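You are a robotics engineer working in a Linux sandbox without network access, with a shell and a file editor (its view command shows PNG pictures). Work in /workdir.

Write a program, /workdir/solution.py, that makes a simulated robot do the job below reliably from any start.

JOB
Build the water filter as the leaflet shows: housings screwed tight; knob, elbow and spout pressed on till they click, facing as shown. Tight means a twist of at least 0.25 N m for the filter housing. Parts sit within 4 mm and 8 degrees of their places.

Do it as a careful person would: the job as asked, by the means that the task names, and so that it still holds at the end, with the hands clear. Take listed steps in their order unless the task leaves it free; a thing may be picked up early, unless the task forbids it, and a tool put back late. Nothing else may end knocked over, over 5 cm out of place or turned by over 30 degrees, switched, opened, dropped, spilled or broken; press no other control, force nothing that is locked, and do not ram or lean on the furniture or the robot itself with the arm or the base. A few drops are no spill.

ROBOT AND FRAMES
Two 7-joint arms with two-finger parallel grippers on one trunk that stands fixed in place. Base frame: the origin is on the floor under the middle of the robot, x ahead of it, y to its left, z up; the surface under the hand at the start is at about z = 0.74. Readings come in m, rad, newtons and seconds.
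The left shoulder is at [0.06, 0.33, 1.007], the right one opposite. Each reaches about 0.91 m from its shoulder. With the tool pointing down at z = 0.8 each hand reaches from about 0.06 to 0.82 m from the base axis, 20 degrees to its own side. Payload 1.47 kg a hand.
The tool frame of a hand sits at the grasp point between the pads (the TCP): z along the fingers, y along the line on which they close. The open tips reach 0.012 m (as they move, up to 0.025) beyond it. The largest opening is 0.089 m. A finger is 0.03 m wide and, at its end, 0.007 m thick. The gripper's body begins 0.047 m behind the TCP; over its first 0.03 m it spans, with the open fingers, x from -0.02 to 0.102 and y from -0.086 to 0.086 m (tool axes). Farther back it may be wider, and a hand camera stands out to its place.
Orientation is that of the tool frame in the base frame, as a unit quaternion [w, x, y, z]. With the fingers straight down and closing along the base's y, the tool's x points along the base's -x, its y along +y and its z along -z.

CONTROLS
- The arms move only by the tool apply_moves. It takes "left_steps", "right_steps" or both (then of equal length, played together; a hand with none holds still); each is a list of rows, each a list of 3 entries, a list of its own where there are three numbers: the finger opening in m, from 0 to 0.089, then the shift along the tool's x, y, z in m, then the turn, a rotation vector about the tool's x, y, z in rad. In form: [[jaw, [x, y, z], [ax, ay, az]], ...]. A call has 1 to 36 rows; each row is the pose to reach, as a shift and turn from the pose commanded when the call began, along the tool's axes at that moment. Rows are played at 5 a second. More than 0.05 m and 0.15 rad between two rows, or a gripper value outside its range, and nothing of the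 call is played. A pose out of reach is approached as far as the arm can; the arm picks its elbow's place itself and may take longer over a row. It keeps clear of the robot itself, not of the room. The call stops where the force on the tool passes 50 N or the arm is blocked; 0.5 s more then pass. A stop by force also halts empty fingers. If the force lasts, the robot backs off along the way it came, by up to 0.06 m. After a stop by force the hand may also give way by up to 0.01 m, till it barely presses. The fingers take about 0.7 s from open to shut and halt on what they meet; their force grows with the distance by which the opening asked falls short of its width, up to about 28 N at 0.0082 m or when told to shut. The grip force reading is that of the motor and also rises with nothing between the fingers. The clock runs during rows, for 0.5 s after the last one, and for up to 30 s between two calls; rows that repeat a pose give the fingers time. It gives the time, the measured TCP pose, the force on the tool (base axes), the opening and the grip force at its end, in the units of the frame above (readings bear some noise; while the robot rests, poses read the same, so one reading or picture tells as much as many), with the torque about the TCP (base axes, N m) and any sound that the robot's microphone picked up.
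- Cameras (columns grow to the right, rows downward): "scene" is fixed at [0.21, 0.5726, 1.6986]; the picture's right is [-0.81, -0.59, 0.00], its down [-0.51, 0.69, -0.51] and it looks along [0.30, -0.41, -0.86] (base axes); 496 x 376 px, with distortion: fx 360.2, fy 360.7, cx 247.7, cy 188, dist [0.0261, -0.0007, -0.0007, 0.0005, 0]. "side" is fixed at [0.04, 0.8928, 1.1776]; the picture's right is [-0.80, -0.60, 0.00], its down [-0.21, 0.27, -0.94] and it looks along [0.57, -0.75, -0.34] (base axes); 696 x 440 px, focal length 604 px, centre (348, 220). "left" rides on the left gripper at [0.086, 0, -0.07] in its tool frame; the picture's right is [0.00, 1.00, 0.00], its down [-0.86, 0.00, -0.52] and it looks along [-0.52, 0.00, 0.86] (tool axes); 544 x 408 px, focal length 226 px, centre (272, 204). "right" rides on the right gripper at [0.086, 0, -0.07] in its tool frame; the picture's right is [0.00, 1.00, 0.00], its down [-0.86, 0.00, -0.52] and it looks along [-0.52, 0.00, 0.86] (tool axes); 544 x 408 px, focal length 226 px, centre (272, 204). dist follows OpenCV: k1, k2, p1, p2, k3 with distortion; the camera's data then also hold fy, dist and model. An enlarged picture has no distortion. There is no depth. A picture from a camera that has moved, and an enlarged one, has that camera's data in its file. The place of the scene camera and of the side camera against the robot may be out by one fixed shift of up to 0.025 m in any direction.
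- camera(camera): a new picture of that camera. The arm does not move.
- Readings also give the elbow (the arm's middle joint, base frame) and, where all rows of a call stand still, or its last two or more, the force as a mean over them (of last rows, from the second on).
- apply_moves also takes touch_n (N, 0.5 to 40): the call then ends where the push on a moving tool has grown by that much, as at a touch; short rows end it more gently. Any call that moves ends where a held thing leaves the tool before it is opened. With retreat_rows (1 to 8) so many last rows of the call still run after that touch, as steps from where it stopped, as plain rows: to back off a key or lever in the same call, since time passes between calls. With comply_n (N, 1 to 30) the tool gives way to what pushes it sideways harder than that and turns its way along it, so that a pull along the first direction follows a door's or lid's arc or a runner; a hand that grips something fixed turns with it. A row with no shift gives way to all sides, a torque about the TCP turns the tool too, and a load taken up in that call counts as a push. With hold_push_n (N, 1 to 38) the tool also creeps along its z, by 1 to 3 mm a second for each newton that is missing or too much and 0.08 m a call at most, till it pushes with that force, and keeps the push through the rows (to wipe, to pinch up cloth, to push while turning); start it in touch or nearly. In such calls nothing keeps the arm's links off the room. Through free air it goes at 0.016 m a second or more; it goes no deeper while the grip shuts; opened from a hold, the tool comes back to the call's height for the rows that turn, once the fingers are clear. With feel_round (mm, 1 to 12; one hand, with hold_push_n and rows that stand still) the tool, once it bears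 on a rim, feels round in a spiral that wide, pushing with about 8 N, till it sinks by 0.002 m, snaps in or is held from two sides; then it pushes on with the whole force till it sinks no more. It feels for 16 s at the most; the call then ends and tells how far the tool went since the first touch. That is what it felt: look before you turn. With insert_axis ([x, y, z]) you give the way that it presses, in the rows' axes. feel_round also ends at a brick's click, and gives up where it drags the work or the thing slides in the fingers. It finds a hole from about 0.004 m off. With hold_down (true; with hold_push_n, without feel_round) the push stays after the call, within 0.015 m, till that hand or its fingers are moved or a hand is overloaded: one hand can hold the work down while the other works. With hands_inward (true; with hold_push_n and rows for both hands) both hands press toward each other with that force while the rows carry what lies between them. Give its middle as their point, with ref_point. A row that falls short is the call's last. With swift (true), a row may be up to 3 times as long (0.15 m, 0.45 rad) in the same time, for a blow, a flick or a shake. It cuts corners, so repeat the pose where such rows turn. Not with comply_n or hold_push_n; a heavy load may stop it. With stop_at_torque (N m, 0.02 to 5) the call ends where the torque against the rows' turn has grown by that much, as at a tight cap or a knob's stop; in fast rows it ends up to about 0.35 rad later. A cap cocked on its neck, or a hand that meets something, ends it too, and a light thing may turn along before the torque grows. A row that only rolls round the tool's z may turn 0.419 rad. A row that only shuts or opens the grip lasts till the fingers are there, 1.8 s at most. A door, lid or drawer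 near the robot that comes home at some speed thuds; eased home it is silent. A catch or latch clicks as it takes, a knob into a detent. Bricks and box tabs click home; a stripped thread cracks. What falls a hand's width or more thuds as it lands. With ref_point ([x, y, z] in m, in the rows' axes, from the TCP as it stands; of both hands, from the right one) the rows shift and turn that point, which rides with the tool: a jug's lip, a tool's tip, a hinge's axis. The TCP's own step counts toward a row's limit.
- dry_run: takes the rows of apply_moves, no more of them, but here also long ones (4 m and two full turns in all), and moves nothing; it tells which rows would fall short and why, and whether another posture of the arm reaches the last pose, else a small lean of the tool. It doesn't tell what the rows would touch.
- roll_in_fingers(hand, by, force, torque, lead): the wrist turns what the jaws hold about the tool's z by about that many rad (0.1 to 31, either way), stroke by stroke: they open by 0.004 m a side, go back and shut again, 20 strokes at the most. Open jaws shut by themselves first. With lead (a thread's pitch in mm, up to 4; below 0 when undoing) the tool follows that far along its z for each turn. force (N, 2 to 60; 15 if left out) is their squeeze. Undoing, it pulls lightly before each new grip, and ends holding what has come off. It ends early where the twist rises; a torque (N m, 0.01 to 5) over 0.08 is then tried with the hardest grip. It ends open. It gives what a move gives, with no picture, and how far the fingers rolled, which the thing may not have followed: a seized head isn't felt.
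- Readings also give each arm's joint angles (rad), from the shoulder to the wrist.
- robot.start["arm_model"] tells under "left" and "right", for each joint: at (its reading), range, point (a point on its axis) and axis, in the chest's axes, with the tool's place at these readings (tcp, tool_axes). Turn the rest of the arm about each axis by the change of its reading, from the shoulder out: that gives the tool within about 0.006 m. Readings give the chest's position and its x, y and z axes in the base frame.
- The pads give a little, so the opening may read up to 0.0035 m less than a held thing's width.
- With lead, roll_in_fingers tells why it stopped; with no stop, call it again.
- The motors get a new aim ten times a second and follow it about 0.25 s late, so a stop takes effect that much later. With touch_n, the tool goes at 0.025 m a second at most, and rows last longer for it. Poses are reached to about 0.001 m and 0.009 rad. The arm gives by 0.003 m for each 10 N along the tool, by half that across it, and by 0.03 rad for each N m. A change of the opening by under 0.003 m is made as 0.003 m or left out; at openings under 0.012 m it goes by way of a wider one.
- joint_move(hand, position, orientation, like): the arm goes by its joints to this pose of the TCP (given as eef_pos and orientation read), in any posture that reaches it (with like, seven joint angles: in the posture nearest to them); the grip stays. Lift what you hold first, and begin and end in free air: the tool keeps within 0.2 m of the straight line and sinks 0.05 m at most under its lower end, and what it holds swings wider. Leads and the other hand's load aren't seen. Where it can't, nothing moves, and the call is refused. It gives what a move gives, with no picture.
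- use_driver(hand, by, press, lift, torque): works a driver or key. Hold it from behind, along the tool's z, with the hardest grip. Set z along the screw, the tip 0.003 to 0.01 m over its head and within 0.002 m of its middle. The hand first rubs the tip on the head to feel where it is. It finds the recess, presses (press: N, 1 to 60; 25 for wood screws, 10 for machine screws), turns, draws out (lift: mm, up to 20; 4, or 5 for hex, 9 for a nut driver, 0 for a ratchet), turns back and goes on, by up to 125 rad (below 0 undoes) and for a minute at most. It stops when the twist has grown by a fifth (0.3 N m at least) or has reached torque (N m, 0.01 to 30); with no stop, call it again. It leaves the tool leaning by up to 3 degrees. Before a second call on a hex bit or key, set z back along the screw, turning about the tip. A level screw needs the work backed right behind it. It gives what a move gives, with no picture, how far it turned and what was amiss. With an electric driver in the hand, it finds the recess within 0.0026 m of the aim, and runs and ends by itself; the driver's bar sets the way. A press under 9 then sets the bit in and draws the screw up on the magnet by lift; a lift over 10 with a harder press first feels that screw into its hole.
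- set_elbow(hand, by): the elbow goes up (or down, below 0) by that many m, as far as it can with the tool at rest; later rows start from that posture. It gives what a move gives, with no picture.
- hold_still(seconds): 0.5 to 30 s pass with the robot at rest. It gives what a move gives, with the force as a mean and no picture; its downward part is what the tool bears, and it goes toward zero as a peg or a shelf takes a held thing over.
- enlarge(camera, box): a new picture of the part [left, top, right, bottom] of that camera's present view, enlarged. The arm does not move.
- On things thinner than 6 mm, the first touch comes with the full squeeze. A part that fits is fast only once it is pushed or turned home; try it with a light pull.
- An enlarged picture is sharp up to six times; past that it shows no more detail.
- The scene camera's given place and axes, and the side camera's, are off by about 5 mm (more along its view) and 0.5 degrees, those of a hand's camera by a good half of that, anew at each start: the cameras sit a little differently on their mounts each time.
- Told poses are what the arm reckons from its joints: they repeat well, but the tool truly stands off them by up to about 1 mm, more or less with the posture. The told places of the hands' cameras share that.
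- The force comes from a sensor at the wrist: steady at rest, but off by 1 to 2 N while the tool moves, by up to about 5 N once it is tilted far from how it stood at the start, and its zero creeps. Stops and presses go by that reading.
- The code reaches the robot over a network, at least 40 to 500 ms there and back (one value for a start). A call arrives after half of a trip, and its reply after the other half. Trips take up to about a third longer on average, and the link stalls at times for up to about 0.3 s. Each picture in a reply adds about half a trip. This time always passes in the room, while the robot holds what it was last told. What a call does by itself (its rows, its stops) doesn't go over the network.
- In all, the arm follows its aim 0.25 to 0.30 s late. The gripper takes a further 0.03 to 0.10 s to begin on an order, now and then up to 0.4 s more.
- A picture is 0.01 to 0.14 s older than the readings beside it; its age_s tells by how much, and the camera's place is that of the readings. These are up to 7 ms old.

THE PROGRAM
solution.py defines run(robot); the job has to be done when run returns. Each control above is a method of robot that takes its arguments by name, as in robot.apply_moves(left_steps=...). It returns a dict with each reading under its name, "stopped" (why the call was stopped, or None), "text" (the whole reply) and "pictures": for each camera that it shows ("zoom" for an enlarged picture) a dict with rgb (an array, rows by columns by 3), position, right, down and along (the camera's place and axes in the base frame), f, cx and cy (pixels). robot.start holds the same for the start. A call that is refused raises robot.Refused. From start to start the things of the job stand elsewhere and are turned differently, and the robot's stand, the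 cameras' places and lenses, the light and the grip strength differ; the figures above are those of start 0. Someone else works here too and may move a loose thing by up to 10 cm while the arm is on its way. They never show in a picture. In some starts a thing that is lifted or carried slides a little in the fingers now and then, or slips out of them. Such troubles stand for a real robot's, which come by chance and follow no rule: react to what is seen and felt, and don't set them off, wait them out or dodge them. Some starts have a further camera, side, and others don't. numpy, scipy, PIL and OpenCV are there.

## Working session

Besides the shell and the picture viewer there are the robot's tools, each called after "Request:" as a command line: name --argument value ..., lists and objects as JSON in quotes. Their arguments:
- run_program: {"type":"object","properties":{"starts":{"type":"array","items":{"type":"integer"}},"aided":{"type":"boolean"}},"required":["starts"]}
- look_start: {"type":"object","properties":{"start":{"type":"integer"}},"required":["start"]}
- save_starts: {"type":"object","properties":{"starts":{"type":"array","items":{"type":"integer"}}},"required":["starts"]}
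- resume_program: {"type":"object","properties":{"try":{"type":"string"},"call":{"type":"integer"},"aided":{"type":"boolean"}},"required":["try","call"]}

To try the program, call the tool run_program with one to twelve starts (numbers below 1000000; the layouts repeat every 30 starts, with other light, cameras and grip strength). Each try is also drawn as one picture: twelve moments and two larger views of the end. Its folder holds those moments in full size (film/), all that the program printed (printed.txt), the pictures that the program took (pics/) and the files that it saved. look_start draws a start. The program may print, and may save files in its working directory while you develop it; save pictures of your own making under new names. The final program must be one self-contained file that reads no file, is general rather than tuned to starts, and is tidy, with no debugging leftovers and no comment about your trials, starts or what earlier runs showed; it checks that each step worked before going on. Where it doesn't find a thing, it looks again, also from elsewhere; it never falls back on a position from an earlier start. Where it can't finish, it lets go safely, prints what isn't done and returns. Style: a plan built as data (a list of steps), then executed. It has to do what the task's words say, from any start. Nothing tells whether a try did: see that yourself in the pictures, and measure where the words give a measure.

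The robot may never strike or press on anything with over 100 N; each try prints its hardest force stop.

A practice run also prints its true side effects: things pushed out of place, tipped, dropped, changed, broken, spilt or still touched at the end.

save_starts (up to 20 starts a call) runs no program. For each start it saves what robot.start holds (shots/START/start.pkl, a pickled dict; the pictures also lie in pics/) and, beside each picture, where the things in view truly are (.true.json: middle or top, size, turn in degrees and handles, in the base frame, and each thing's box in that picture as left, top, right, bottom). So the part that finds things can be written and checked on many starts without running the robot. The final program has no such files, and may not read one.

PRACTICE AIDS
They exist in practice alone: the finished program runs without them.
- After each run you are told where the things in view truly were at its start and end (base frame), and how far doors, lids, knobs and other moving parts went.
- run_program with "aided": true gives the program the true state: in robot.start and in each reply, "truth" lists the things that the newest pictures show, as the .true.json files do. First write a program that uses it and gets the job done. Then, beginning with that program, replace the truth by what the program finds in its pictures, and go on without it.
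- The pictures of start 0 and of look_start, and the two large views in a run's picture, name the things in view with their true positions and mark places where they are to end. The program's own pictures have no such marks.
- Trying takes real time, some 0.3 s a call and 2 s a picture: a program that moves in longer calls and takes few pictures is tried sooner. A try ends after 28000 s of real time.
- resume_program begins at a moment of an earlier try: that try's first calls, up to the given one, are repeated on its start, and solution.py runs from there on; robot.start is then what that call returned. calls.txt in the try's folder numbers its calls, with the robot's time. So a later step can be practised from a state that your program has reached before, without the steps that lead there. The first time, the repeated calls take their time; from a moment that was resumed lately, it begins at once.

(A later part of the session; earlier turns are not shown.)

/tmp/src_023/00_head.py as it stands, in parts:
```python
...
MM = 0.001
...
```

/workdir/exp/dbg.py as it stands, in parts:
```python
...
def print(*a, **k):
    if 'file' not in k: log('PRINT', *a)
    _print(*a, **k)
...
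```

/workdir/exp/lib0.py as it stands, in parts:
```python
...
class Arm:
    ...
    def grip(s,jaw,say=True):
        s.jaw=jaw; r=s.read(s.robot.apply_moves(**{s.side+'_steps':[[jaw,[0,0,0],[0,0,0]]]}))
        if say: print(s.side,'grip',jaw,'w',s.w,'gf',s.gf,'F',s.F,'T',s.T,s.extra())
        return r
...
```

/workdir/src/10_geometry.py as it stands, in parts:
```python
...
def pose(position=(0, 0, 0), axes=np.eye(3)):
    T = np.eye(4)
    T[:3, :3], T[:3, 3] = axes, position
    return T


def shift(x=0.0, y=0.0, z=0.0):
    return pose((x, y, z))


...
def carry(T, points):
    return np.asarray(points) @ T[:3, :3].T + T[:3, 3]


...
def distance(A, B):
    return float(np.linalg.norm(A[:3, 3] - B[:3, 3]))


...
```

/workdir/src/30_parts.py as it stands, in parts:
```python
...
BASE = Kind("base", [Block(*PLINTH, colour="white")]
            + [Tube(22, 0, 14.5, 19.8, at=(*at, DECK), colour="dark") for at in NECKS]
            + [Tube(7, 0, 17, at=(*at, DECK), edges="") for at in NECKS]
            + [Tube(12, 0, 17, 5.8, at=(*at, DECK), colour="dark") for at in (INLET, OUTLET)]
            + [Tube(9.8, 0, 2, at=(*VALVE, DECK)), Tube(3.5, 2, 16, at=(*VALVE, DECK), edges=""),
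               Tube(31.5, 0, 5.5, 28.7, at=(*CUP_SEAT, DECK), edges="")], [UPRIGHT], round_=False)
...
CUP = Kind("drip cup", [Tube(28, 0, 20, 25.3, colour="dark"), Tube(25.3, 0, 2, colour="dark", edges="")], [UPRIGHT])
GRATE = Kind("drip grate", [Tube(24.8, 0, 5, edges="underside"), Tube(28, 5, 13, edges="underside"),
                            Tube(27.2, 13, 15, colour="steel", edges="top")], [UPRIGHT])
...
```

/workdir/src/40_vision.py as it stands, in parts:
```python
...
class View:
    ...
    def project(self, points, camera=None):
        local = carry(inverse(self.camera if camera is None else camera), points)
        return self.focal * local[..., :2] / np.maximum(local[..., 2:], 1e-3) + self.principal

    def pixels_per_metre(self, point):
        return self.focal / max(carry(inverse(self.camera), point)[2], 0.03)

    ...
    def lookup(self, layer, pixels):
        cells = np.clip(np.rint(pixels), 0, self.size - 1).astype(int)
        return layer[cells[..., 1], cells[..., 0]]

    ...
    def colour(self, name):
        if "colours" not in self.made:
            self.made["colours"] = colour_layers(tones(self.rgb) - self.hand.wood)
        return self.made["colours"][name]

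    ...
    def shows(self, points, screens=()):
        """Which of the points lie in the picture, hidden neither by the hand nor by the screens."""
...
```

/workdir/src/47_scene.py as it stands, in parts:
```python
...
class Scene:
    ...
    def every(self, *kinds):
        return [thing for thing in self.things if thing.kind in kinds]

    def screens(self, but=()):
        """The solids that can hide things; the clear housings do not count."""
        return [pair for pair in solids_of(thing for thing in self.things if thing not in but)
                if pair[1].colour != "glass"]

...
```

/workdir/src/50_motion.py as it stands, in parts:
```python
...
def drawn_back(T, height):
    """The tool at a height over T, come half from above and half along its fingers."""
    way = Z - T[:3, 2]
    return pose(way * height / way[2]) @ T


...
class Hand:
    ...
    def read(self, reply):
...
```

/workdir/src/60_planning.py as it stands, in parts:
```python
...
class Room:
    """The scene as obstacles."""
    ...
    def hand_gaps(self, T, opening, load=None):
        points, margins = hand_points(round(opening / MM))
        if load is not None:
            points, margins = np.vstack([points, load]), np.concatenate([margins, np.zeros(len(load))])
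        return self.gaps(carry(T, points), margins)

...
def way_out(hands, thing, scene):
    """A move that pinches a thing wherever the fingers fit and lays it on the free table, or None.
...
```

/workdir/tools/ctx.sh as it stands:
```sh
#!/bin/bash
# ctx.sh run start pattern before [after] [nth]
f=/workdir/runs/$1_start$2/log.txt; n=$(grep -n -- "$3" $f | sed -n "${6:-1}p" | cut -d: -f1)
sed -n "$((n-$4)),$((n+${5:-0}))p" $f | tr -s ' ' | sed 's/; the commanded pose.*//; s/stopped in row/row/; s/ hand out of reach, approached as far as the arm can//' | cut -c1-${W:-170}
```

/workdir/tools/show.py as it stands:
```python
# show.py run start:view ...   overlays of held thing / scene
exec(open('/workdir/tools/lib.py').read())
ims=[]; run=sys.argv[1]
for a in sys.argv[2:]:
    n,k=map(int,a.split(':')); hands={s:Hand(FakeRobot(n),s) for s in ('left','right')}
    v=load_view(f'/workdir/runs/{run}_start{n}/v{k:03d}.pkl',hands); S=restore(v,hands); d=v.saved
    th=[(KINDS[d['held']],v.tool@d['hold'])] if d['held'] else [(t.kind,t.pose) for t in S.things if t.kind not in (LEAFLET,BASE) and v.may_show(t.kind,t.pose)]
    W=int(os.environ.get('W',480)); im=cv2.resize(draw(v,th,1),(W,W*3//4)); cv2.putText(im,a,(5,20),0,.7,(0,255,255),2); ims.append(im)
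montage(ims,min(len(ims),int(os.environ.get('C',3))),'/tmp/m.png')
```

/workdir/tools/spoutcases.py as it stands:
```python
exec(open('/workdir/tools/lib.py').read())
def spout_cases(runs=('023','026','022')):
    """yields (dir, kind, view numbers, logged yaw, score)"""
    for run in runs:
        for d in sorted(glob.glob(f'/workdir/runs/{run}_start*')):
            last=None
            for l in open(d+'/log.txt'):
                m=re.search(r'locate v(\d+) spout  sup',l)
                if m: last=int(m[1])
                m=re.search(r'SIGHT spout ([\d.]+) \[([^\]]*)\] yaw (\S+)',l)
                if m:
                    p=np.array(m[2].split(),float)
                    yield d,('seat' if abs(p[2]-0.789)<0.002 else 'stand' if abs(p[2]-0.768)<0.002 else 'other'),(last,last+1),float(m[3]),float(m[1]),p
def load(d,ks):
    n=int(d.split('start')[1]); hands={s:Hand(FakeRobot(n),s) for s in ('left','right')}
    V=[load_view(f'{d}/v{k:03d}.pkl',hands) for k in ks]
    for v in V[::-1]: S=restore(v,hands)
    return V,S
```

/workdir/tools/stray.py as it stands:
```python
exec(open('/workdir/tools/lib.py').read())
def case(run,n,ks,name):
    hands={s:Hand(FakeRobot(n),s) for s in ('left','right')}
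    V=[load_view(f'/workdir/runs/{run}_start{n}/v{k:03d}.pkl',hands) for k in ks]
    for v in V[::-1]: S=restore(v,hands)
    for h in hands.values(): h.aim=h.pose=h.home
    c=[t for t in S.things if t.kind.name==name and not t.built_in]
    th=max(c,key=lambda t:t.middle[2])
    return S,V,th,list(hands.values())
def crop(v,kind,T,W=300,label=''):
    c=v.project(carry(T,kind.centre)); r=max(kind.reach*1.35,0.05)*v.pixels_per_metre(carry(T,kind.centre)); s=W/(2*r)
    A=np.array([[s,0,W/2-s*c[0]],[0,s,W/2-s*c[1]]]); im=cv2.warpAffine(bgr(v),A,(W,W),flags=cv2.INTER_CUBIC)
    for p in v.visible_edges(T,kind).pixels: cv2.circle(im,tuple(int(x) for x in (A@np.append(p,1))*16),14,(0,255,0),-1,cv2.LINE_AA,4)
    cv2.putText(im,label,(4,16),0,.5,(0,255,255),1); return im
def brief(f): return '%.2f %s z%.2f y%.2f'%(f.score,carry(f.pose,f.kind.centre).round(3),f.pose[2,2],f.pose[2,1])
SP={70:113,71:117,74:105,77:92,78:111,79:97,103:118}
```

```bash
cd /workdir && f() { sed 's/J3 [^E]*E[0-9.]*//; s/stopped in row//; s/; the comm.*heard/ heard/; s/; the comm.*//' | grep -v 'locate.*outline\|w88\.\|SHORT' | cut -c1-170; };  awk '/^\[547 /{f=1} f' runs/026_start26/log.txt | f | head -26; W=400 C=3 python3 tools/show.py 026 28:79 28:80 28:81 28:82 26:91 26:96
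```

```text
[547 1574s]   . l [0.3828 0.038  0.8413] w53.6 F [ 1.1  0.5 -0.7]  
[548 1578s]   . l [0.4032 0.0139 0.7753] w53.6 F [ 0.8  0.4 -0.4]  
[549 1580s]   . l [0.4035 0.0126 0.7713] w53.6 F [ 1.   0.6 -0.6]  
[550 1581s]   . l [0.4047 0.0124 0.7705] w53.6 F [ 0.9  0.6 -0.3]  
[551 1583s]   . l [0.4048 0.0124 0.7705] w39.2 F [ 0.8  0.6 -0.4]  
[552 1586s]   . l [0.4047 0.0123 0.8058] w39.2 F [ 1.   0.5 -1. ]  
[553 1591s]   . l [0.5045 0.1668 0.8532] w39.2 F [ 0.8  0.4 -0.3]  
[554 1592s]   . l [0.5044 0.1666 0.8531] w39.2 F [ 0.7  0.2 -0.6]  
[555 1592s] locate v92 inlet elbow HELD sup 0.79 col 0.83 moved [ 0.4  0.1 10.5] [ 0.5 -1.4 -0. ] 
[555 1592s] locate v92 inlet elbow HELD sup 0.79 col 0.83 moved [-9.  -3.4  0.5] [ 0.4 -1.   0. ] 
[555 1592s] locate v92 inlet elbow HELD sup 0.80 col 0.83 moved [-6.3 -2.4  7.6] [ 0.5 -1.3  0. ] 
[555 1592s] held v92 inlet elbow True moved [-0.5 -0.1 -0.2] [-0.1 -1.3 -0.1] 
[556 1595s]   . l [0.5038 0.1669 0.8533] w39.2 F [ 0.8  0.  -0.5]  
[557 1597s]   . l [0.5043 0.167  0.8333] w39.2 F [ 1.   0.3 -0.6]  
[558 1600s]   . l [0.5042 0.1673 0.8249] w39.2 F [ 0.6  0.5 -0.1]   8 (left hand): TOUCH
[559 1604s]   . l [0.504  0.1672 0.8131] w39.2 F [0.4 1.4 0.9]   15 (left hand): TOUCH
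[559 1604s] LOWERED inlet elbow True [-0.2  0.5  0.4]
[560 1605s]   . l [0.5036 0.1663 0.8128] w48.0 F [ 0.9  0.3 -0.5]  
[561 1608s]   . l [0.4807 0.1575 0.8832] w48.0 F [ 0.8  0.2 -0.5]  
[561 1608s] TAKE [0.525 0.175 0.796] inlet elbow l c2.0 g0.5 w40 p10 [yaw20 lean9>yaw170 lean9] to [0.52  0.184 0.775]
[562 1611s]   . l [0.335  0.5173 1.0393] w48.0 F [ 1.1  0.1 -0.6]  
[563 1618s]   . l [0.335  0.5158 1.0396] w48.0 F [ 0.6  0.5 -0.5]  
[564 1622s]   . l [0.5205 0.1729 0.8954] w53.2 F [ 0.9  0.2 -0.5]  
[565 1622s]   . l [0.5202 0.1728 0.8957] w53.2 F [ 0.8  0.2 -0.4]  
[566 1622s] locate v93 inlet elbow  sup 0.65 col 0.60 moved [-2.5  0.6  0. ] [ 0.   0.  -8.6] 
[566 1622s] locate v93 inlet elbow  sup 0.57 col 0.57 moved [-2.6  0.3  0. ] [ 0.   0.  -8.7] 
```

View /tmp/m.png

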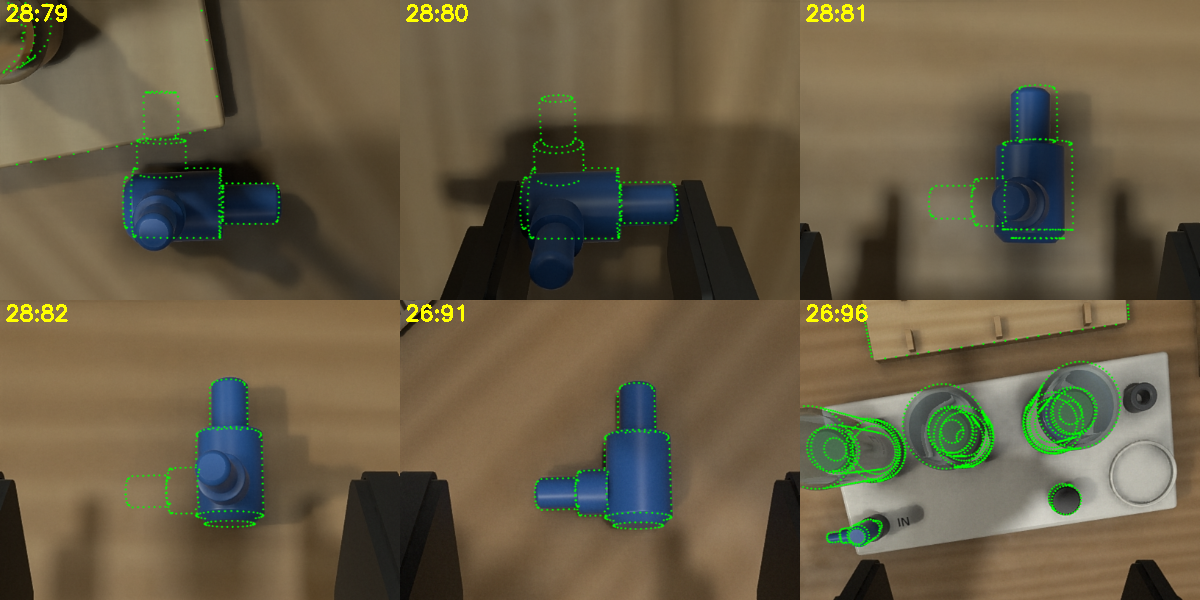

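```bash
cd /workdir && f() { sed 's/J3 [^E]*E[0-9.]*//; s/stopped in row//; s/; the comm.*heard/ heard/; s/; the comm.*//' | grep -v 'locate\|w88\.\|SHORT' | cut -c1-170; };  awk '/^\[566 /{f=1} f' runs/026_start26/log.txt | f | head -30; grep 'elbow' runs/026_start22/log.txt | grep -v 'locate\|SCENE\|claim' | cut -c1-150;  W=400 C=3 python3 tools/show.py 026 26:93 26:98 26:103 22:$(grep -m1 -o 'locate v[0-9]* inlet elbow  sup' runs/026_start22/log.txt | tr -dc 0-9)
```

```text
[566 1622s] SIGHT inlet elbow 0.7954092379668743 [0.5192 0.184  0.7753] yaw -149.3
[567 1626s]   . l [0.5197 0.1736 0.8959] w53.2 F [ 0.9  0.3 -0.6]  
[568 1630s]   . l [0.5134 0.1705 0.83  ] w53.2 F [ 0.8  0.4 -0.4]  
[569 1631s]   . l [0.5135 0.1707 0.8262] w53.2 F [ 0.8  0.6 -0.2]  
[570 1633s]   . l [0.5146 0.1712 0.8254] w53.2 F [ 0.7  0.2 -0.5]  
[571 1634s]   . l [0.5147 0.1712 0.8254] w39.2 F [ 0.9  0.2 -0.3]  
[572 1637s]   . l [0.5144 0.1712 0.8603] w39.2 F [ 0.7  0.6 -0.6]  
[573 1642s]   . l [0.5308 0.1926 0.866 ] w39.2 F [ 0.9  0.3 -0.5]  
[574 1644s]   . l [0.5308 0.1926 0.8661] w39.2 F [ 0.8  0.3 -0.5]  
[575 1644s] held v94 inlet elbow True moved [-1.6 -0.   0. ] [-0.3  0.1 -0.2] 
[576 1646s]   . l [0.5321 0.1925 0.8669] w39.2 F [ 0.7  0.4 -0.5]  
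[577 1648s]   . l [0.5327 0.1916 0.8668] w39.2 F [ 0.5  0.4 -0.6]  
[578 1650s]   . l [0.5323 0.1914 0.8466] w39.2 F [ 0.8  0.3 -0.4]  
[579 1652s]   . l [0.5324 0.1915 0.8387] w39.2 F [ 0.7  0.3 -0.4]   8 (left hand): TOUCH
[580 1654s]   . l [0.5323 0.1914 0.8387] w39.2 F [ 0.8  0.3 -0.5]   5 (left hand): TOUCH
[581 1658s]   . l [0.5308 0.1924 0.8253] w39.2 F [0.6 0.3 1.3]   2 (left hand): it sank and bears again, or is held from two sides
[581 1658s] LOWERED inlet elbow True [-1.4  0.5 -0.4]
[582 1659s]   . l [0.5312 0.1924 0.8252] w39.2 F [0.8 0.5 2.1]  
[583 1660s]   . l [0.5313 0.1924 0.8252] w39.2 F [-0.2  0.9  4.4]  
[584 1661s]   . l [0.5315 0.1922 0.8251] w39.2 F [-2.   1.7  8.4]  
[585 1662s]   . l [0.5315 0.1923 0.825 ] w39.2 F [-1.8  1.  10.2]  
[586 1663s]   . l [0.5314 0.1922 0.825 ] w39.2 F [-1.3  1.9 11.5]  
[587 1664s]   . l [0.5315 0.1922 0.825 ] w39.2 F [-2.3  2.2 13.6]  
[588 1665s]   . l [0.5314 0.1923 0.825 ] w39.2 F [-1.8  1.3 14.8]  
[589 1666s]   . l [0.5309 0.1926 0.8239] w39.2 F [-2.8  2.  16.5]   heard: snap
[590 1667s]   . l [0.531  0.1926 0.824 ] w39.2 F [0.5 0.5 2.6]  
[591 1668s]   . l [0.5319 0.1926 0.8233] w48.0 F [ 0.7  0.4 -0.1]  
[592 1672s]   . l [0.526  0.1931 0.8942] w48.0 F [ 0.9  0.3 -0.4]  
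[593 1672s] SIGHT inlet elbow 0.7517589417858881 [0.5191 0.184  0.774 ] yaw -1.1
[593 1672s] DONE elbow pressed into the inlet
[453 1253s] TAKE [ 0.633 -0.315  0.76 ] inlet elbow r c2.1 g0.5 w40 p90 [yaw160 lean0>yaw-49 lean0] to [ 0.406 -0.023  0.749]
[456 1287s] SIGHT inlet elbow 0.745804129070414 [ 0.6164 -0.2988  0.7612] yaw -109.8
[464 1305s] held v76 inlet elbow True moved [-0.6  0.1 -0. ] [ 0.  -0.  -0.2] 
[468 1314s] LOWERED inlet elbow True [-0.5  0.5 -0.4]
[470 1318s] TAKE [0.4   0.    0.748] inlet elbow l c5.7 g0.2 w40 p-50 [yaw130 lean39>yaw-54 lean50] to [0.518 0.085 0.775]
[474 1328s] SIGHT inlet elbow 0.7690104191483917 [ 0.4047 -0.0214  0.7495] yaw 39.7
[485 1352s] held v78 inlet elbow True moved [0.  0.2 0. ] [ 0.1 -0.  -0.9] 
[490 1364s] LOWERED inlet elbow True [0.5 0.3 0.3]
[492 1369s] TAKE [0.511 0.078 0.796] inlet elbow r c1.2 g0.3 w40 p10 [yaw-35 lean9>yaw-170 lean9] to [0.518 0.085 0.775]
[498 1386s] SIGHT inlet elbow 0.8053724479949639 [0.5186 0.0854 0.7753] yaw 133.7
[508 1408s] held v80 inlet elbow True moved [-1.3  0.1  0. ] [-0.3  0.1 -0. ] 
[514 1423s] LOWERED inlet elbow True [ 0.2  0.1 -0. ]
[528 1440s] SIGHT inlet elbow 0.7253188202003286 [0.519  0.0847 0.774 ] yaw -0.5
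[528 1440s] DONE elbow pressed into the inlet
```

View /tmp/m.png

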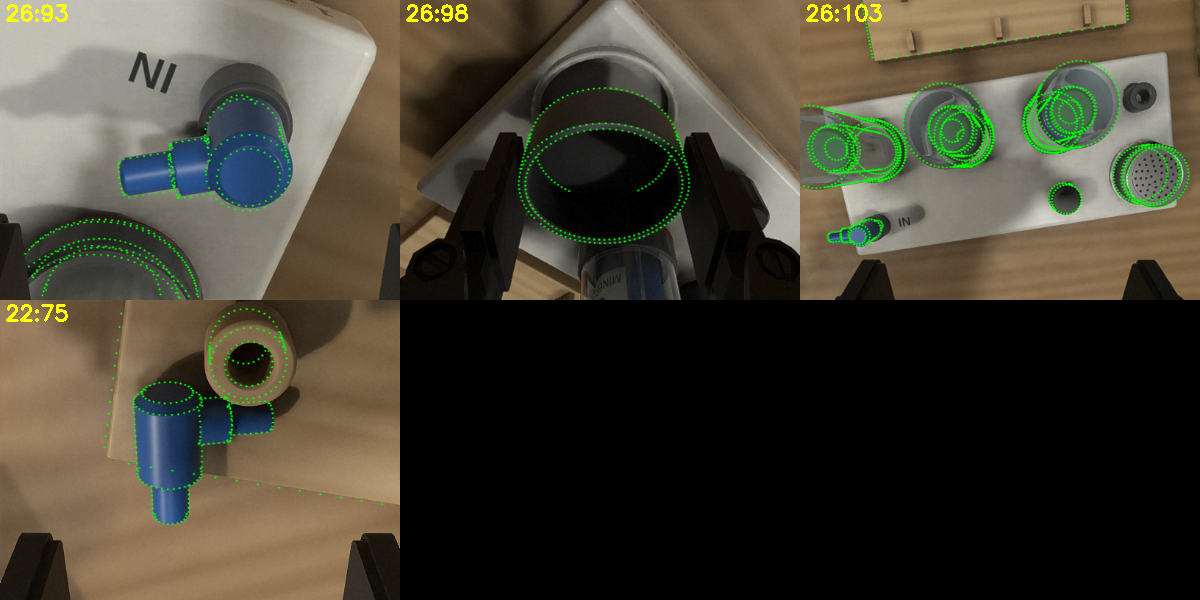

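```bash
cd /workdir && f() { sed 's/J3 [^E]*E[0-9.]*//; s/stopped in row//; s/; the comm.*heard/ heard/; s/; the comm.*//' | grep -v 'w88\.\|SHORT' | cut -c1-190; };  awk '/DONE knob/{f=1} /^\[521 /{f=0} f' runs/026_start26/log.txt | f | head -50; grep SCENE runs/026_start26/log.txt | grep -o "('inlet el[^)]*)\|('spout[^)]*)\|('base[^)]*)\|('ring rac[^)]*)"
```

```text
[472 1258s] DONE knob pressed onto the valve
[475 1264s] locate v76 outline of the base  sup 0.96 col 0.00 moved [-0.5  0.3  0. ] [0. 0. 0.] 
[476 1299s]   . r [ 0.6398 -0.1307  0.8359] w41.2 F [-0.5 -1.  -0.4]  
[477 1300s]   . r [ 0.6395 -0.131   0.8355] w41.2 F [-0.6 -0.8 -0.4]  
[478 1303s]   . r [ 0.6382 -0.1304  0.7934] w41.2 F [-1.3 -1.   0.4]   4 (right hand): TOUCH
[478 1303s] PRINT elbow pressed into the i: the inlet elbow was in the fingers' way
[479 1305s]   . r [ 0.6375 -0.1301  0.8725] w41.2 F [-0.3 -0.9 -0.7]  
[486 1315s] doubtful v79 []
[486 1315s] claim inlet elb 0.72 [ 0.625 -0.14   0.748] z0.0 | inlet elb 0.72 [ 0.625 -0.14   0.748] z0.0 | inlet elb 0.70 [ 0.625 -0.14   0.748] z0.0 | inlet elb 0.65 [ 0.625 -0.141  0.746]
[489 1324s] locate v80 outline of the base  sup 0.96 col 0.00 moved [-0.4  0.4  0. ] [0. 0. 0.] 
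[490 1358s]   . r [ 0.6392 -0.1301  0.837 ] w40.8 F [-0.3 -0.2  0.1]  
[491 1360s]   . r [ 0.6389 -0.1302  0.8368] w40.8 F [-1.  -0.6 -0.6]  
[492 1362s]   . r [ 0.6375 -0.1299  0.7933] w41.2 F [-1.1 -1.   0.4]   4 (right hand): TOUCH
[492 1362s] PRINT elbow pressed into the i: the inlet elbow was in the fingers' way
[493 1364s]   . r [ 0.6371 -0.1308  0.8734] w40.8 F [-0.2 -0.6 -0.3]  
[499 1370s] doubtful v83 []
[499 1370s] claim inlet elb 0.74 [ 0.624 -0.141  0.748] z0.0 | inlet elb 0.73 [ 0.624 -0.141  0.748] z0.0 | inlet elb 0.73 [ 0.624 -0.141  0.748] z0.0 | inlet elb 0.61 [ 0.624 -0.141  0.746]
[502 1380s] locate v84 outline of the base  sup 0.96 col 0.00 moved [-0.4  0.3  0. ] [0. 0. 0.] 
[503 1413s]   . r [ 0.5978 -0.1519  0.8362] w30.4 F [-0.4 -0.6 -0.9]  
[504 1414s]   . r [ 0.5976 -0.1518  0.8367] w30.4 F [-0.5 -0.6 -0.3]  
[505 1418s]   . r [ 0.5977 -0.1518  0.7706] w30.4 F [-0.3 -0.6 -0.6]  
[506 1419s]   . r [ 0.5977 -0.1517  0.7669] w30.4 F [-0.3 -0.5 -0.5]  
[507 1421s]   . r [ 0.5977 -0.1516  0.767 ] w9.2 F [-0.3 -0.6 -0.4]  
[508 1423s]   . r [ 0.5976 -0.1513  0.8019] w9.2 F [-0.3 -0.8 -0.6]  
[509 1428s]   . r [ 0.4402 -0.1096  0.8162] w9.2 F [-0.4 -0.2 -0.4]  
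[510 1435s]   . r [ 0.44   -0.1092  0.7665] w9.2 F [-0.2 -0.7 -0.3]   28 (right hand): TOUCH
[511 1436s]   . r [ 0.44   -0.1092  0.7665] w17.6 F [-0.3 -0.6 -0.3]  
[512 1439s]   . r [ 0.4396 -0.1093  0.8367] w17.6 F [-0.3 -0.7 -0.7]  
[513 1441s]   . r [ 0.4394 -0.109   0.9004] w17.6 F [-0.4 -0.8 -0.8]  
[519 1447s] doubtful v87 []
[519 1447s] claim inlet elb 0.80 [ 0.414 -0.099  0.747] z0.0 | inlet elb 0.77 [ 0.414 -0.099  0.748] z0.0 | inlet elb 0.76 [ 0.414 -0.099  0.748] z0.0 | inlet elb 0.69 [ 0.414 -0.099  0.747]
[519 1447s] TAKE [ 0.414 -0.099  0.747] inlet elbow l c7.8 g1.7 w40 p-50 [yaw46 lean39>yaw-54 lean50] to [0.52  0.184 0.775]
('base', [0.566, 0.049, 0.764])
('spout', [0.626, -0.287, 0.831])
('ring rac', [0.711, 0.035, 0.75])
('spout st', [0.66, -0.242, 0.754])
('inlet el', [0.624, -0.141, 0.748])
```

```bash
cd /workdir && W=640 C=2 python3 tools/show.py 026 26:77 26:79; tools/ctx.sh 026 26 "fingers' way" 2 0 | cut -c1-330
```

```text
[477 1300s] . r [ 0.6395 -0.131 0.8355] w41.2 F [-0.6 -0.8 -0.4] J3 -0.0 J7 1.9 E1.20 
[478 1303s] . r [ 0.6382 -0.1304 0.7934] w41.2 F [-1.3 -1. 0.4] J3 -0.0 J7 1.9 E1.19 row 4 (right hand): TOUCH
[478 1303s] PRINT elbow pressed into the i: the inlet elbow was in the fingers' way
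```

View /tmp/m.png

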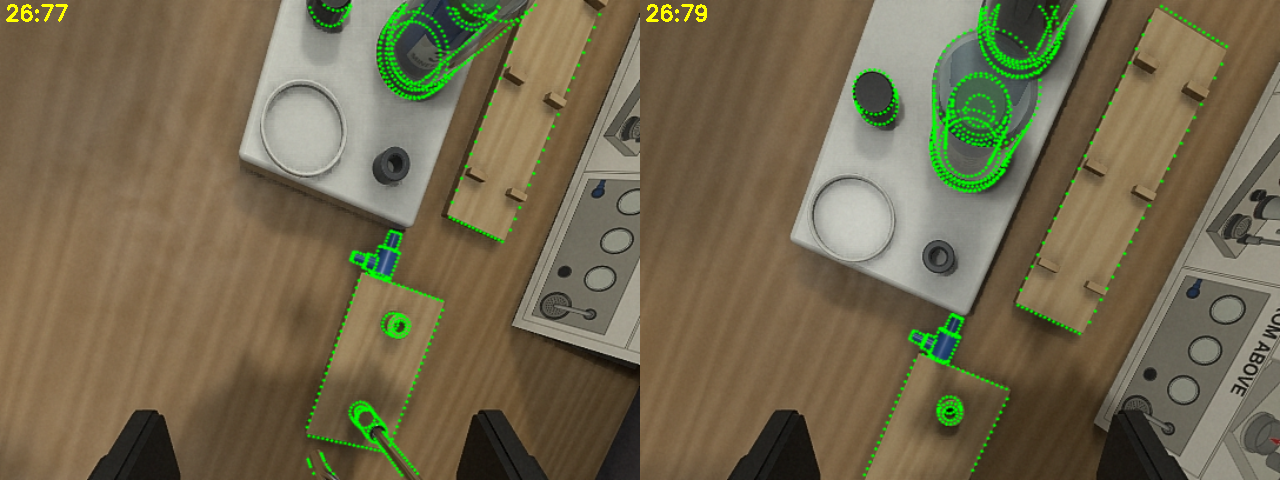

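```bash
cd /workdir && cat > /tmp/t7.py <<'E'
exec(open('/workdir/tools/stray.py').read())
S,V,th,hands=case('026',26,[76],'inlet elbow')
m=way_out(hands,th,S); T=th.pose@m.hold
print(m.cost,T[:3,3],T[:3,2],T[:3,1],m.grip.opening,m.grip.width)
r=Room(S)
for h in (0,0.012,0.02,0.026,0.03,0.055): print(h,{(k.kind.name if k else None):round(g*1000,1) for k,g in r.hand_gaps(drawn_back(T,h),m.grip.opening).items()})
print(S.every(BASE)[0].pose)
E
python3 /tmp/t7.py; cat src/20_hand_model.py
```

```text
9.198992816325408 [ 0.6362 -0.1306  0.7669] [-0.0941  0.0017 -0.9956] [-0.9954  0.0182  0.0941] 0.040999999999999995 0.019
0 {None: np.float64(1.1), 'base': np.float64(1.4), 'ring rack': np.float64(28.8), 'spout stand': np.float64(16.1), 'inlet elbow': np.float64(1.7)}
0.012 {None: np.float64(13.1), 'base': np.float64(1.5), 'ring rack': np.float64(29.0), 'spout stand': np.float64(16.2), 'inlet elbow': np.float64(6.7)}
0.02 {None: np.float64(21.1), 'base': np.float64(1.5), 'ring rack': np.float64(30.3), 'spout stand': np.float64(18.7), 'inlet elbow': np.float64(13.7)}
0.026 {None: np.float64(27.1), 'base': np.float64(1.6), 'ring rack': np.float64(32.6), 'spout stand': np.float64(22.3), 'inlet elbow': np.float64(18.4)}
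0.03 {None: np.float64(31.1), 'base': np.float64(4.0), 'ring rack': np.float64(34.6), 'spout stand': np.float64(25.2), 'inlet elbow': np.float64(21.3)}
0.055 {None: np.float64(56.1), 'base': np.float64(25.9)}
[[ 1.      0.0002  0.      0.5912]
 [-0.0002  1.      0.      0.0837]
 [ 0.     -0.      1.      0.74  ]
 [ 0.      0.      0.      1.    ]]
# ---------------------------------------------------------------- the hand's own shape

WIDEST = 0.089
PAD_HALF = 0.015
CAMERA_MOUNT = pose((0.086, 0, -0.07), np.array([[0, -0.8551, -0.5185], [1, 0, 0], [0, -0.5185, 0.8551]]))
WRIST_BACK, WRIST_ASIDE, UPPER_ARM, FOREARM = 0.247, 0.076, 0.2976, 0.351


def tip_reach(opening):
    """How far the fingertips stand beyond the TCP; they swing on links of 55 mm."""
    return np.sqrt(0.055 ** 2 - (opening / 2 - 0.009) ** 2) - 0.0305


def finger_solids(opening):
    half, tip = opening / 2 / MM, tip_reach(opening) / MM
    return [block for side in (-1, 1) for block in (
        Block((-15, 15), (side * half, side * (half + 7)), (tip - 38, tip)),
        Block((-12, 12), (side * half, side * (half + 18)), (tip - 40, tip - 7)),
        Block((-17, 17), (side * max(half - 12, 0), side * (half + 20)), (-50, tip - 37)),
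        Block((-9, 9), (side * half, side * (half + 43)), (-85, tip - 52)))]


HAND_BODY = [Block((-22, 22), (-51, 51), (-80, -47)),
             Block((-36, 36), (-52, 52), (-170, -80)),
             Block((-52, -25), (-18, 18), (-120, -76)),
             Block((70, 108), (-20, 20), (-92, -54)),
             Block((30, 90), (-8, 8), (-130, -80)),
             Tube(48, -300, -150)]
```

```bash
cd /workdir && grep -n -A12 'def filling' src/10_geometry.py | head -40; cat > /tmp/t8.py <<'E'
exec(open('/workdir/tools/spoutcases.py').read())
pts=np.array([(r*np.cos(a),r*np.sin(a),0) for r in (5,10,15) for a in np.arange(0,6.28,0.7)])*MM
rows=[]
for d in sorted(glob.glob('/workdir/runs/026_start2[0-9]'))[int(sys.argv[1])::2]:
    if d.endswith('23'): continue
    n=int(d[-2:]); N=len(glob.glob(d+'/v*.pkl')); out={'cup':[], 'grate':[], 'table':[]}
    for k in list(range(1,11))+list(range(N-26,N+1)):
        V,S=load(d,[k]); v=V[0]
        if k<11:
            V2,S=load(d,[19]); v.hand.wood=V2[0].saved['wood'] if V2[0].saved['wood'] is not None else None
            if v.hand.wood is None: continue
        if v.saved['held'] or not S.every(CUP): continue
        cup,gr=S.every(CUP)[0],S.every(GRATE)[0]
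        if k<11: T,name=gr.pose@shift(z=0.015),'table'
        elif not cup.built_in: continue
        else: T,name=cup.pose@shift(z=0.03),('grate' if distance(cup.pose,gr.pose)<0.03 else 'cup')
        P=carry(T,pts); seen=v.shows(P,S.screens([cup,gr]))
        if seen.mean()>0.7: out[name].append('%.2f@%.1f'%(v.lookup(v.colour('busy'),v.project(P[seen])).mean()/255,v.pixels_per_metre(P[0])/1000))
    print(n,*[k+': '+' '.join(o[:7]) for k,o in out.items()],sep='\n   ')
E
(python3 /tmp/t8.py 0 > /tmp/a.txt &  python3 /tmp/t8.py 1 > /tmp/b.txt; wait); cat /tmp/a.txt /tmp/b.txt
```

```text
90:    def filling(self):
91-        """A few points well inside the material."""
92-        radius = (self.radius + self.bore) / 2 if self.bore else 0.6 * self.radius
93-        heights = np.linspace(self.low, self.high, int((self.high - self.low) / 0.025) + 3)[1:-1]
94-        ring = around(np.linspace(0, 2 * np.pi, 8 if radius > 4 * MM else 2, endpoint=False)) * radius
95-        return (ring[:, None] + heights[:, None] * Z).reshape(-1, 3)
96-
97-    def outline(self, eye, gap):
98-        """Points and tangents of the rims and of the two sides as seen from the eye."""
99-        points, tangents = [np.zeros((0, 3))], [np.zeros((0, 3))]
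100-        edges = self.edges.replace("underside", "foot") if eye[2] < self.low else self.edges
101-        rims = [z for name, z in (("top", self.high - self.bevel), ("foot", self.low + self.bevel)) if name in edges]
102-        for height, radius in product(rims, [self.radius - self.bevel] + [self.bore + self.bevel] * (self.bore > 0)):
--
171:    def filling(self):
172-        points = self.lattice(0.85 * self.half, self.half.max() / 4)
173-        return points[points[:, 2] > 0]
174-
175-    def outline(self, eye, gap):
176-        """Points and tangents of the edges round the top face."""
177-        points, tangents = [np.zeros((0, 3))], [np.zeros((0, 3))]
178-        for along, side in product((0, 1), (-1, 1)) if self.edges else ():
179-            count = int(min(2 * self.half[along] / gap, 20)) + 2
180-            line = np.tile(self.half * (side, side, 1), (count, 1))
181-            line[:, along] = np.linspace(-0.9, 0.9, count) * self.half[along]
182-            points.append(line)
183-            tangents.append(np.tile(np.eye(3)[along], (count, 1)))
20
   cup: 
   grate: 0.85@4.4 0.79@1.6 0.43@1.0 0.49@2.1 0.52@1.2 0.67@1.2
   table: 0.09@0.6 0.24@0.8 0.01@0.8
22
   cup: 
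   grate: 0.35@4.3 0.71@1.5 0.73@1.5 0.41@2.9 0.81@1.2 0.84@1.2
   table: 0.49@0.7 0.71@0.8 0.59@0.8 0.88@0.9 0.90@0.8
24
   cup: 
   grate: 0.39@4.3 0.78@1.6 0.72@1.5 0.73@1.5 0.60@2.0 0.62@1.2 0.77@1.2
   table: 0.06@0.7 0.74@0.8 0.12@0.8 0.04@0.8
26
   cup: 
   grate: 0.28@4.3 0.81@1.5 0.91@1.0 0.75@2.0 0.89@1.2 0.86@1.2 1.00@1.2
   table: 0.52@0.8 0.02@0.7 0.78@0.9 0.25@0.9
28
   cup: 
   grate: 0.24@4.4 0.63@1.5 0.38@3.0 0.69@1.4 0.58@2.1 0.68@2.0 0.70@1.2
   table: 0.42@0.8 0.53@0.8 0.61@0.8
21
   cup: 
   grate: 0.30@4.3 0.81@1.5 0.70@1.0 0.31@2.2 0.93@1.2 0.98@1.2
   table: 0.38@0.8 0.10@0.7 0.67@0.9
25
   cup: 
   grate: 0.29@4.3 0.49@1.5 0.57@0.9 0.58@1.9 0.54@1.2 0.58@1.2 0.76@1.2
   table: 0.00@0.8 0.11@0.7 0.19@0.8 0.36@0.9
27
   cup: 
   grate: 0.20@4.3 0.73@1.5 0.20@1.1 0.62@1.4 0.21@1.1 0.58@2.0 0.64@1.1
   table: 0.00@0.7 0.32@0.8 0.05@0.8
29
   cup: 
   grate: 0.44@4.4 0.82@1.6 0.45@2.9 0.96@1.2 0.96@1.2 0.99@1.2
   table: 0.83@0.8 0.56@0.8 0.80@0.9 0.94@0.9 0.96@0.9
```

```bash
cd /workdir; ls; wc -l src/*; cat tools/build.sh; ls runs | tail -15
```

```text
exp
pics
runs
shots
solution.py
src
start0
tools
    31 src/00_head.py
   203 src/10_geometry.py
    30 src/20_hand_model.py
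   135 src/30_parts.py
   252 src/40_vision.py
   202 src/45_finding.py
   210 src/47_scene.py
   224 src/50_motion.py
   296 src/60_planning.py
   406 src/70_handling.py
   267 src/80_steps.py
  2256 total
#!/bin/bash
# usage: build.sh [extra files...]  -> solution.py
cd /workdir; cat src/*.py "$@" > solution.py; python3 -m py_compile solution.py && rm -rf __pycache__
025_start75
025_start77
025_start78
025_start90
025_start91
026_start20
026_start21
026_start22
026_start23
026_start24
026_start25
026_start26
026_start27
026_start28
026_start29
```

```bash
cd /workdir; cat src/00_head* src/30_parts*
```

```text
"""Build the water filter as its leaflet shows.

Every part has a simple solid model. The hand cameras find the parts by colour and
fit the models to the edges in the pictures; grips and paths are chosen against the
same models. PLAN, at the end, lists the steps; each is checked before the next.
"""
import re
from collections import Counter, namedtuple
from contextlib import suppress
from functools import lru_cache
from heapq import heapreplace
from itertools import product

import cv2
import numpy as np
from scipy.linalg import circulant
from scipy.ndimage import maximum_filter
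from scipy.optimize import least_squares
from scipy.spatial import KDTree
from scipy.spatial.transform import Rotation

MM = 0.001
DEG = np.pi / 180
X, Y, Z = np.eye(3)
TABLE = 0.74


class Trouble(Exception):
    """A step did not go as planned; it may be tried again."""


# ---------------------------------------------------------------- the parts

class Kind:
    """The shape of a part, upright as it is built in, and the ways it can lie on a top.

    Hints are shapes that only tell which colour is to be seen there.
    """

    def __init__(self, name, solids, rests=(), round_=True, hints=(), sure=True):
        self.name, self.solids, self.round, self.sure = name, solids, round_, sure
        self.cloud = np.vstack([carry(s.pose, s.surface(7 * MM)) for s in solids])
        self.centre = (self.cloud.min(0) + self.cloud.max(0)) / 2
        self.reach = np.linalg.norm(self.cloud - self.centre, axis=1).max()
        self.height = self.cloud[:, 2].max()
        self.rests = [self.resting(R) for R in rests]
        tinted = [s for s in (*solids, *hints) if s.colour]
        self.colours = [(colour, np.vstack([carry(s.pose, s.filling()) for s in tinted if s.colour == colour]))
                        for colour in sorted({s.colour for s in tinted})]

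    def tints(self, T):
        """The colours to be seen at a pose, each with its points; glass that stands shows only at its top."""
        lowest = 0.9 * self.height if T[2, 2] > 0.9 else -np.inf
        return [(colour, carry(T, points[points[:, 2] > lowest] if colour == "glass" else points))
                for colour, points in self.colours]

    def resting(self, R):
        """The pose, turned by R, that has its middle over the origin and rests on z = 0."""
        middle = carry(R, self.centre)
        lowest = min(carry(R @ s.pose, s.surface(1.5 * MM))[:, 2].min() for s in self.solids)
        return shift(-middle[0], -middle[1], -lowest) @ R

    def off_rest(self, T):
        """The angle between poses and the nearest way of resting on a top."""
        ups = np.array([rest[2, :3] for rest in self.rests])
        if self.round:
            return np.abs(np.arccos(np.clip(T[..., 2, 2:3], -1, 1)) - np.arccos(ups[:, 2])).min(-1)
        return np.arccos(np.clip(T[..., 2, :3] @ ups.T, -1, 1)).min(-1)

    def tipped(self):
        """Poses in which a part may lean on others or, unless its two ends are alike, lie the wrong way up."""
        farthest = 180 if len(self.solids) > 1 else 90
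        pitches, rolls = (range(0, farthest + 1, 18), [0]) if self.round else ((72, 90, 108), range(0, 360, 18))
        rests = [self.resting(turn(Y, pitch * DEG) @ turn(Z, roll * DEG)) for pitch, roll in product(pitches, rolls)]
        return [raised(T, TABLE + height * MM) for T in rests for height in (0, BOARD, DECK)]


class Thing:
    """A part on the table.

    haunts are the poses that it was lately taken from or brought to, mirages the places where
    a closer look did not find it, and screwed is how far (rad) it has been turned down a thread.
    """

    def __init__(self, kind, T):
        self.kind, self.pose, self.haunts, self.mirages = kind, T, [], []
        self.built_in = self.fast = self.strayed = False
        self.screwed = 0.0

    @property
    def middle(self):
        return carry(self.pose, self.kind.centre)

    @property
    def cloud(self):
        return carry(self.pose, self.kind.cloud)

    @property
    def leans(self):
        return self.pose[2, 2] < 0.99 and self.kind.off_rest(self.pose) > 8 * DEG

    def sits_at(self, seat):
        askew = (angle_between(self.pose[:3, 2], seat[:3, 2]) if self.kind.round
                 else np.linalg.norm(rotation_vector(self.pose, seat)))
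        return distance(self.pose, seat) < 4 * MM and askew < 7 * DEG

    def placed_solids(self):
        return [(self.pose, solid) for solid in self.kind.solids]


def spout_solids():
    bend = np.linspace(0, np.pi, 11)
    course = [(0, 0, 30)] + [(35.5 * np.cos(a) - 35.5, 0, 103 + 35.5 * np.sin(a)) for a in bend]
    course = np.array(course + [(-71, 0, 89)], float)
    pipe = [Tube(4.6, 0, np.linalg.norm(b - a), at=a, axis=b - a, edges="sides", colour="busy")
            for a, b in zip(course, course[1:])]
    return [Tube(5.5, -16, 0, bevel=0.6, edges="foot sides"), Tube(8.8, 0, 30)] + pipe


UPRIGHT, ON_SIDE, UPSIDE_DOWN = np.eye(4), turn(Y, 90 * DEG), turn(Y, 180 * DEG)
DECK = 32
NECKS = [(0, 85), (0, 0), (0, -85)]
INLET, OUTLET, VALVE, CUP_SEAT = (-71, 100), (10, -165), (-71.3, -85), (-61.2, -165)

PLINTH = ((-98.3, 48.3), (-197.2, 127.3), (0, DECK))
OUTLINE = Kind("outline of the base", [Block(*PLINTH, edges="top")], round_=False)
BASE = Kind("base", [Block(*PLINTH, colour="white")]
            + [Tube(22, 0, 14.5, 19.8, at=(*at, DECK), colour="dark") for at in NECKS]
            + [Tube(7, 0, 17, at=(*at, DECK), edges="") for at in NECKS]
            + [Tube(12, 0, 17, 5.8, at=(*at, DECK), colour="dark") for at in (INLET, OUTLET)]
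            + [Tube(9.8, 0, 2, at=(*VALVE, DECK)), Tube(3.5, 2, 16, at=(*VALVE, DECK), edges=""),
               Tube(31.5, 0, 5.5, 28.7, at=(*CUP_SEAT, DECK), edges="")], [UPRIGHT], round_=False)
RING = Kind("sealing ring", [Hoop(28, 0, 4, 22.5, colour="red")], [UPRIGHT])
CARTRIDGES = {name: Kind(name + " cartridge", [Tube(17.5, 0, 74, 7.7, colour=side)], [UPRIGHT, ON_SIDE],
                         hints=[Tube(17.5, 72, 74, 7.7, colour=top)])
              for name, side, top in (("white", "pale", "white"), ("black", "dark", "grey"), ("blue", "blue", "blue"))}
PLUG = Kind("end plug", [Tube(7, 0.8, 9, bevel=0.1, edges="foot sides"), Tube(14.9, 9.1, 16.9, colour="green", bevel=0),
                         Tube(6.2, 0, 9, edges=""), Tube(13.8, 8, 18, edges="")],
            [UPRIGHT, UPSIDE_DOWN, ON_SIDE, turn(Y, 45 * DEG)])
HOUSING = Kind("filter housing", [Tube(28.5, 0, 14, 24, colour="dark"), Tube(26, 14, 95.4, colour="glass", bevel=0.2),
                                  Tube(22.5, 94, 98, colour="glass", edges="")],
               [UPRIGHT, turn(Y, 91.7 * DEG), UPSIDE_DOWN])
KNOB = Kind("tap knob", [Tube(14, 0, 19, colour="dark", bevel=0.6)], [UPRIGHT, ON_SIDE])
ELBOW = Kind("inlet elbow", [Tube(5.5, 0, 16, colour="blue", bevel=0.6),
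                             Tube(9.5, 16, 39.5, colour="blue", bevel=0.1),
                             Tube(7.3, 39.5, 42, edges="top"),
                             Tube(6.5, 8, 17, at=(0, 0, 32), axis=Y, colour="blue", bevel=0.1),
                             Tube(4.5, 17, 30, at=(0, 0, 32), axis=Y, colour="blue", bevel=0.6)],
             [turn(Y, side * 90 * DEG) @ turn(Z, -side * 9.6 * DEG) for side in (1, -1)], round_=False)
CUP = Kind("drip cup", [Tube(28, 0, 20, 25.3, colour="dark"), Tube(25.3, 0, 2, colour="dark", edges="")], [UPRIGHT])
GRATE = Kind("drip grate", [Tube(24.8, 0, 5, edges="underside"), Tube(28, 5, 13, edges="underside"),
                            Tube(27.2, 13, 15, colour="steel", edges="top")], [UPRIGHT])
SPOUT = Kind("spout", spout_solids(), [turn(X, 90 * DEG), turn(X, -90 * DEG)], round_=False)

BOARD = 11.7
RACK = Kind("ring rack", [Block((-34, 34), (-126, 126), (0, BOARD), edges="top")]
            + [Block((side * 13, side * 35), (y - 3, y + 3), (BOARD, 20))
               for side in (-1, 1) for y in (-85, 0, 85)], round_=False)
STAND = Kind("spout stand", [Block((-45, 45), (-35, 125), (0, BOARD), edges="top"),
                             Tube(10, BOARD, 28), Tube(10, BOARD, 28, 5.8, at=(0, 90, 0))], round_=False)
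SLOPE = turn(Y, -55 * DEG)
LEAFLET = Kind("leaflet", [Block((0, 320), (-210, 210), (-3, 0), SLOPE, edges="top"),
                           Block((0, 180), (-210, 210), (0, 3))], round_=False,
               hints=[Block((5, 90), (-230, 230), (-1, 0), SLOPE, "grey"),
                      Block((-16, -6), (-210, 210), (0, 1), colour="wood")]
               + [Block((0, 90), (side * 218, side * 230), (-1, 0), SLOPE, "wood") for side in (-1, 1)])
```

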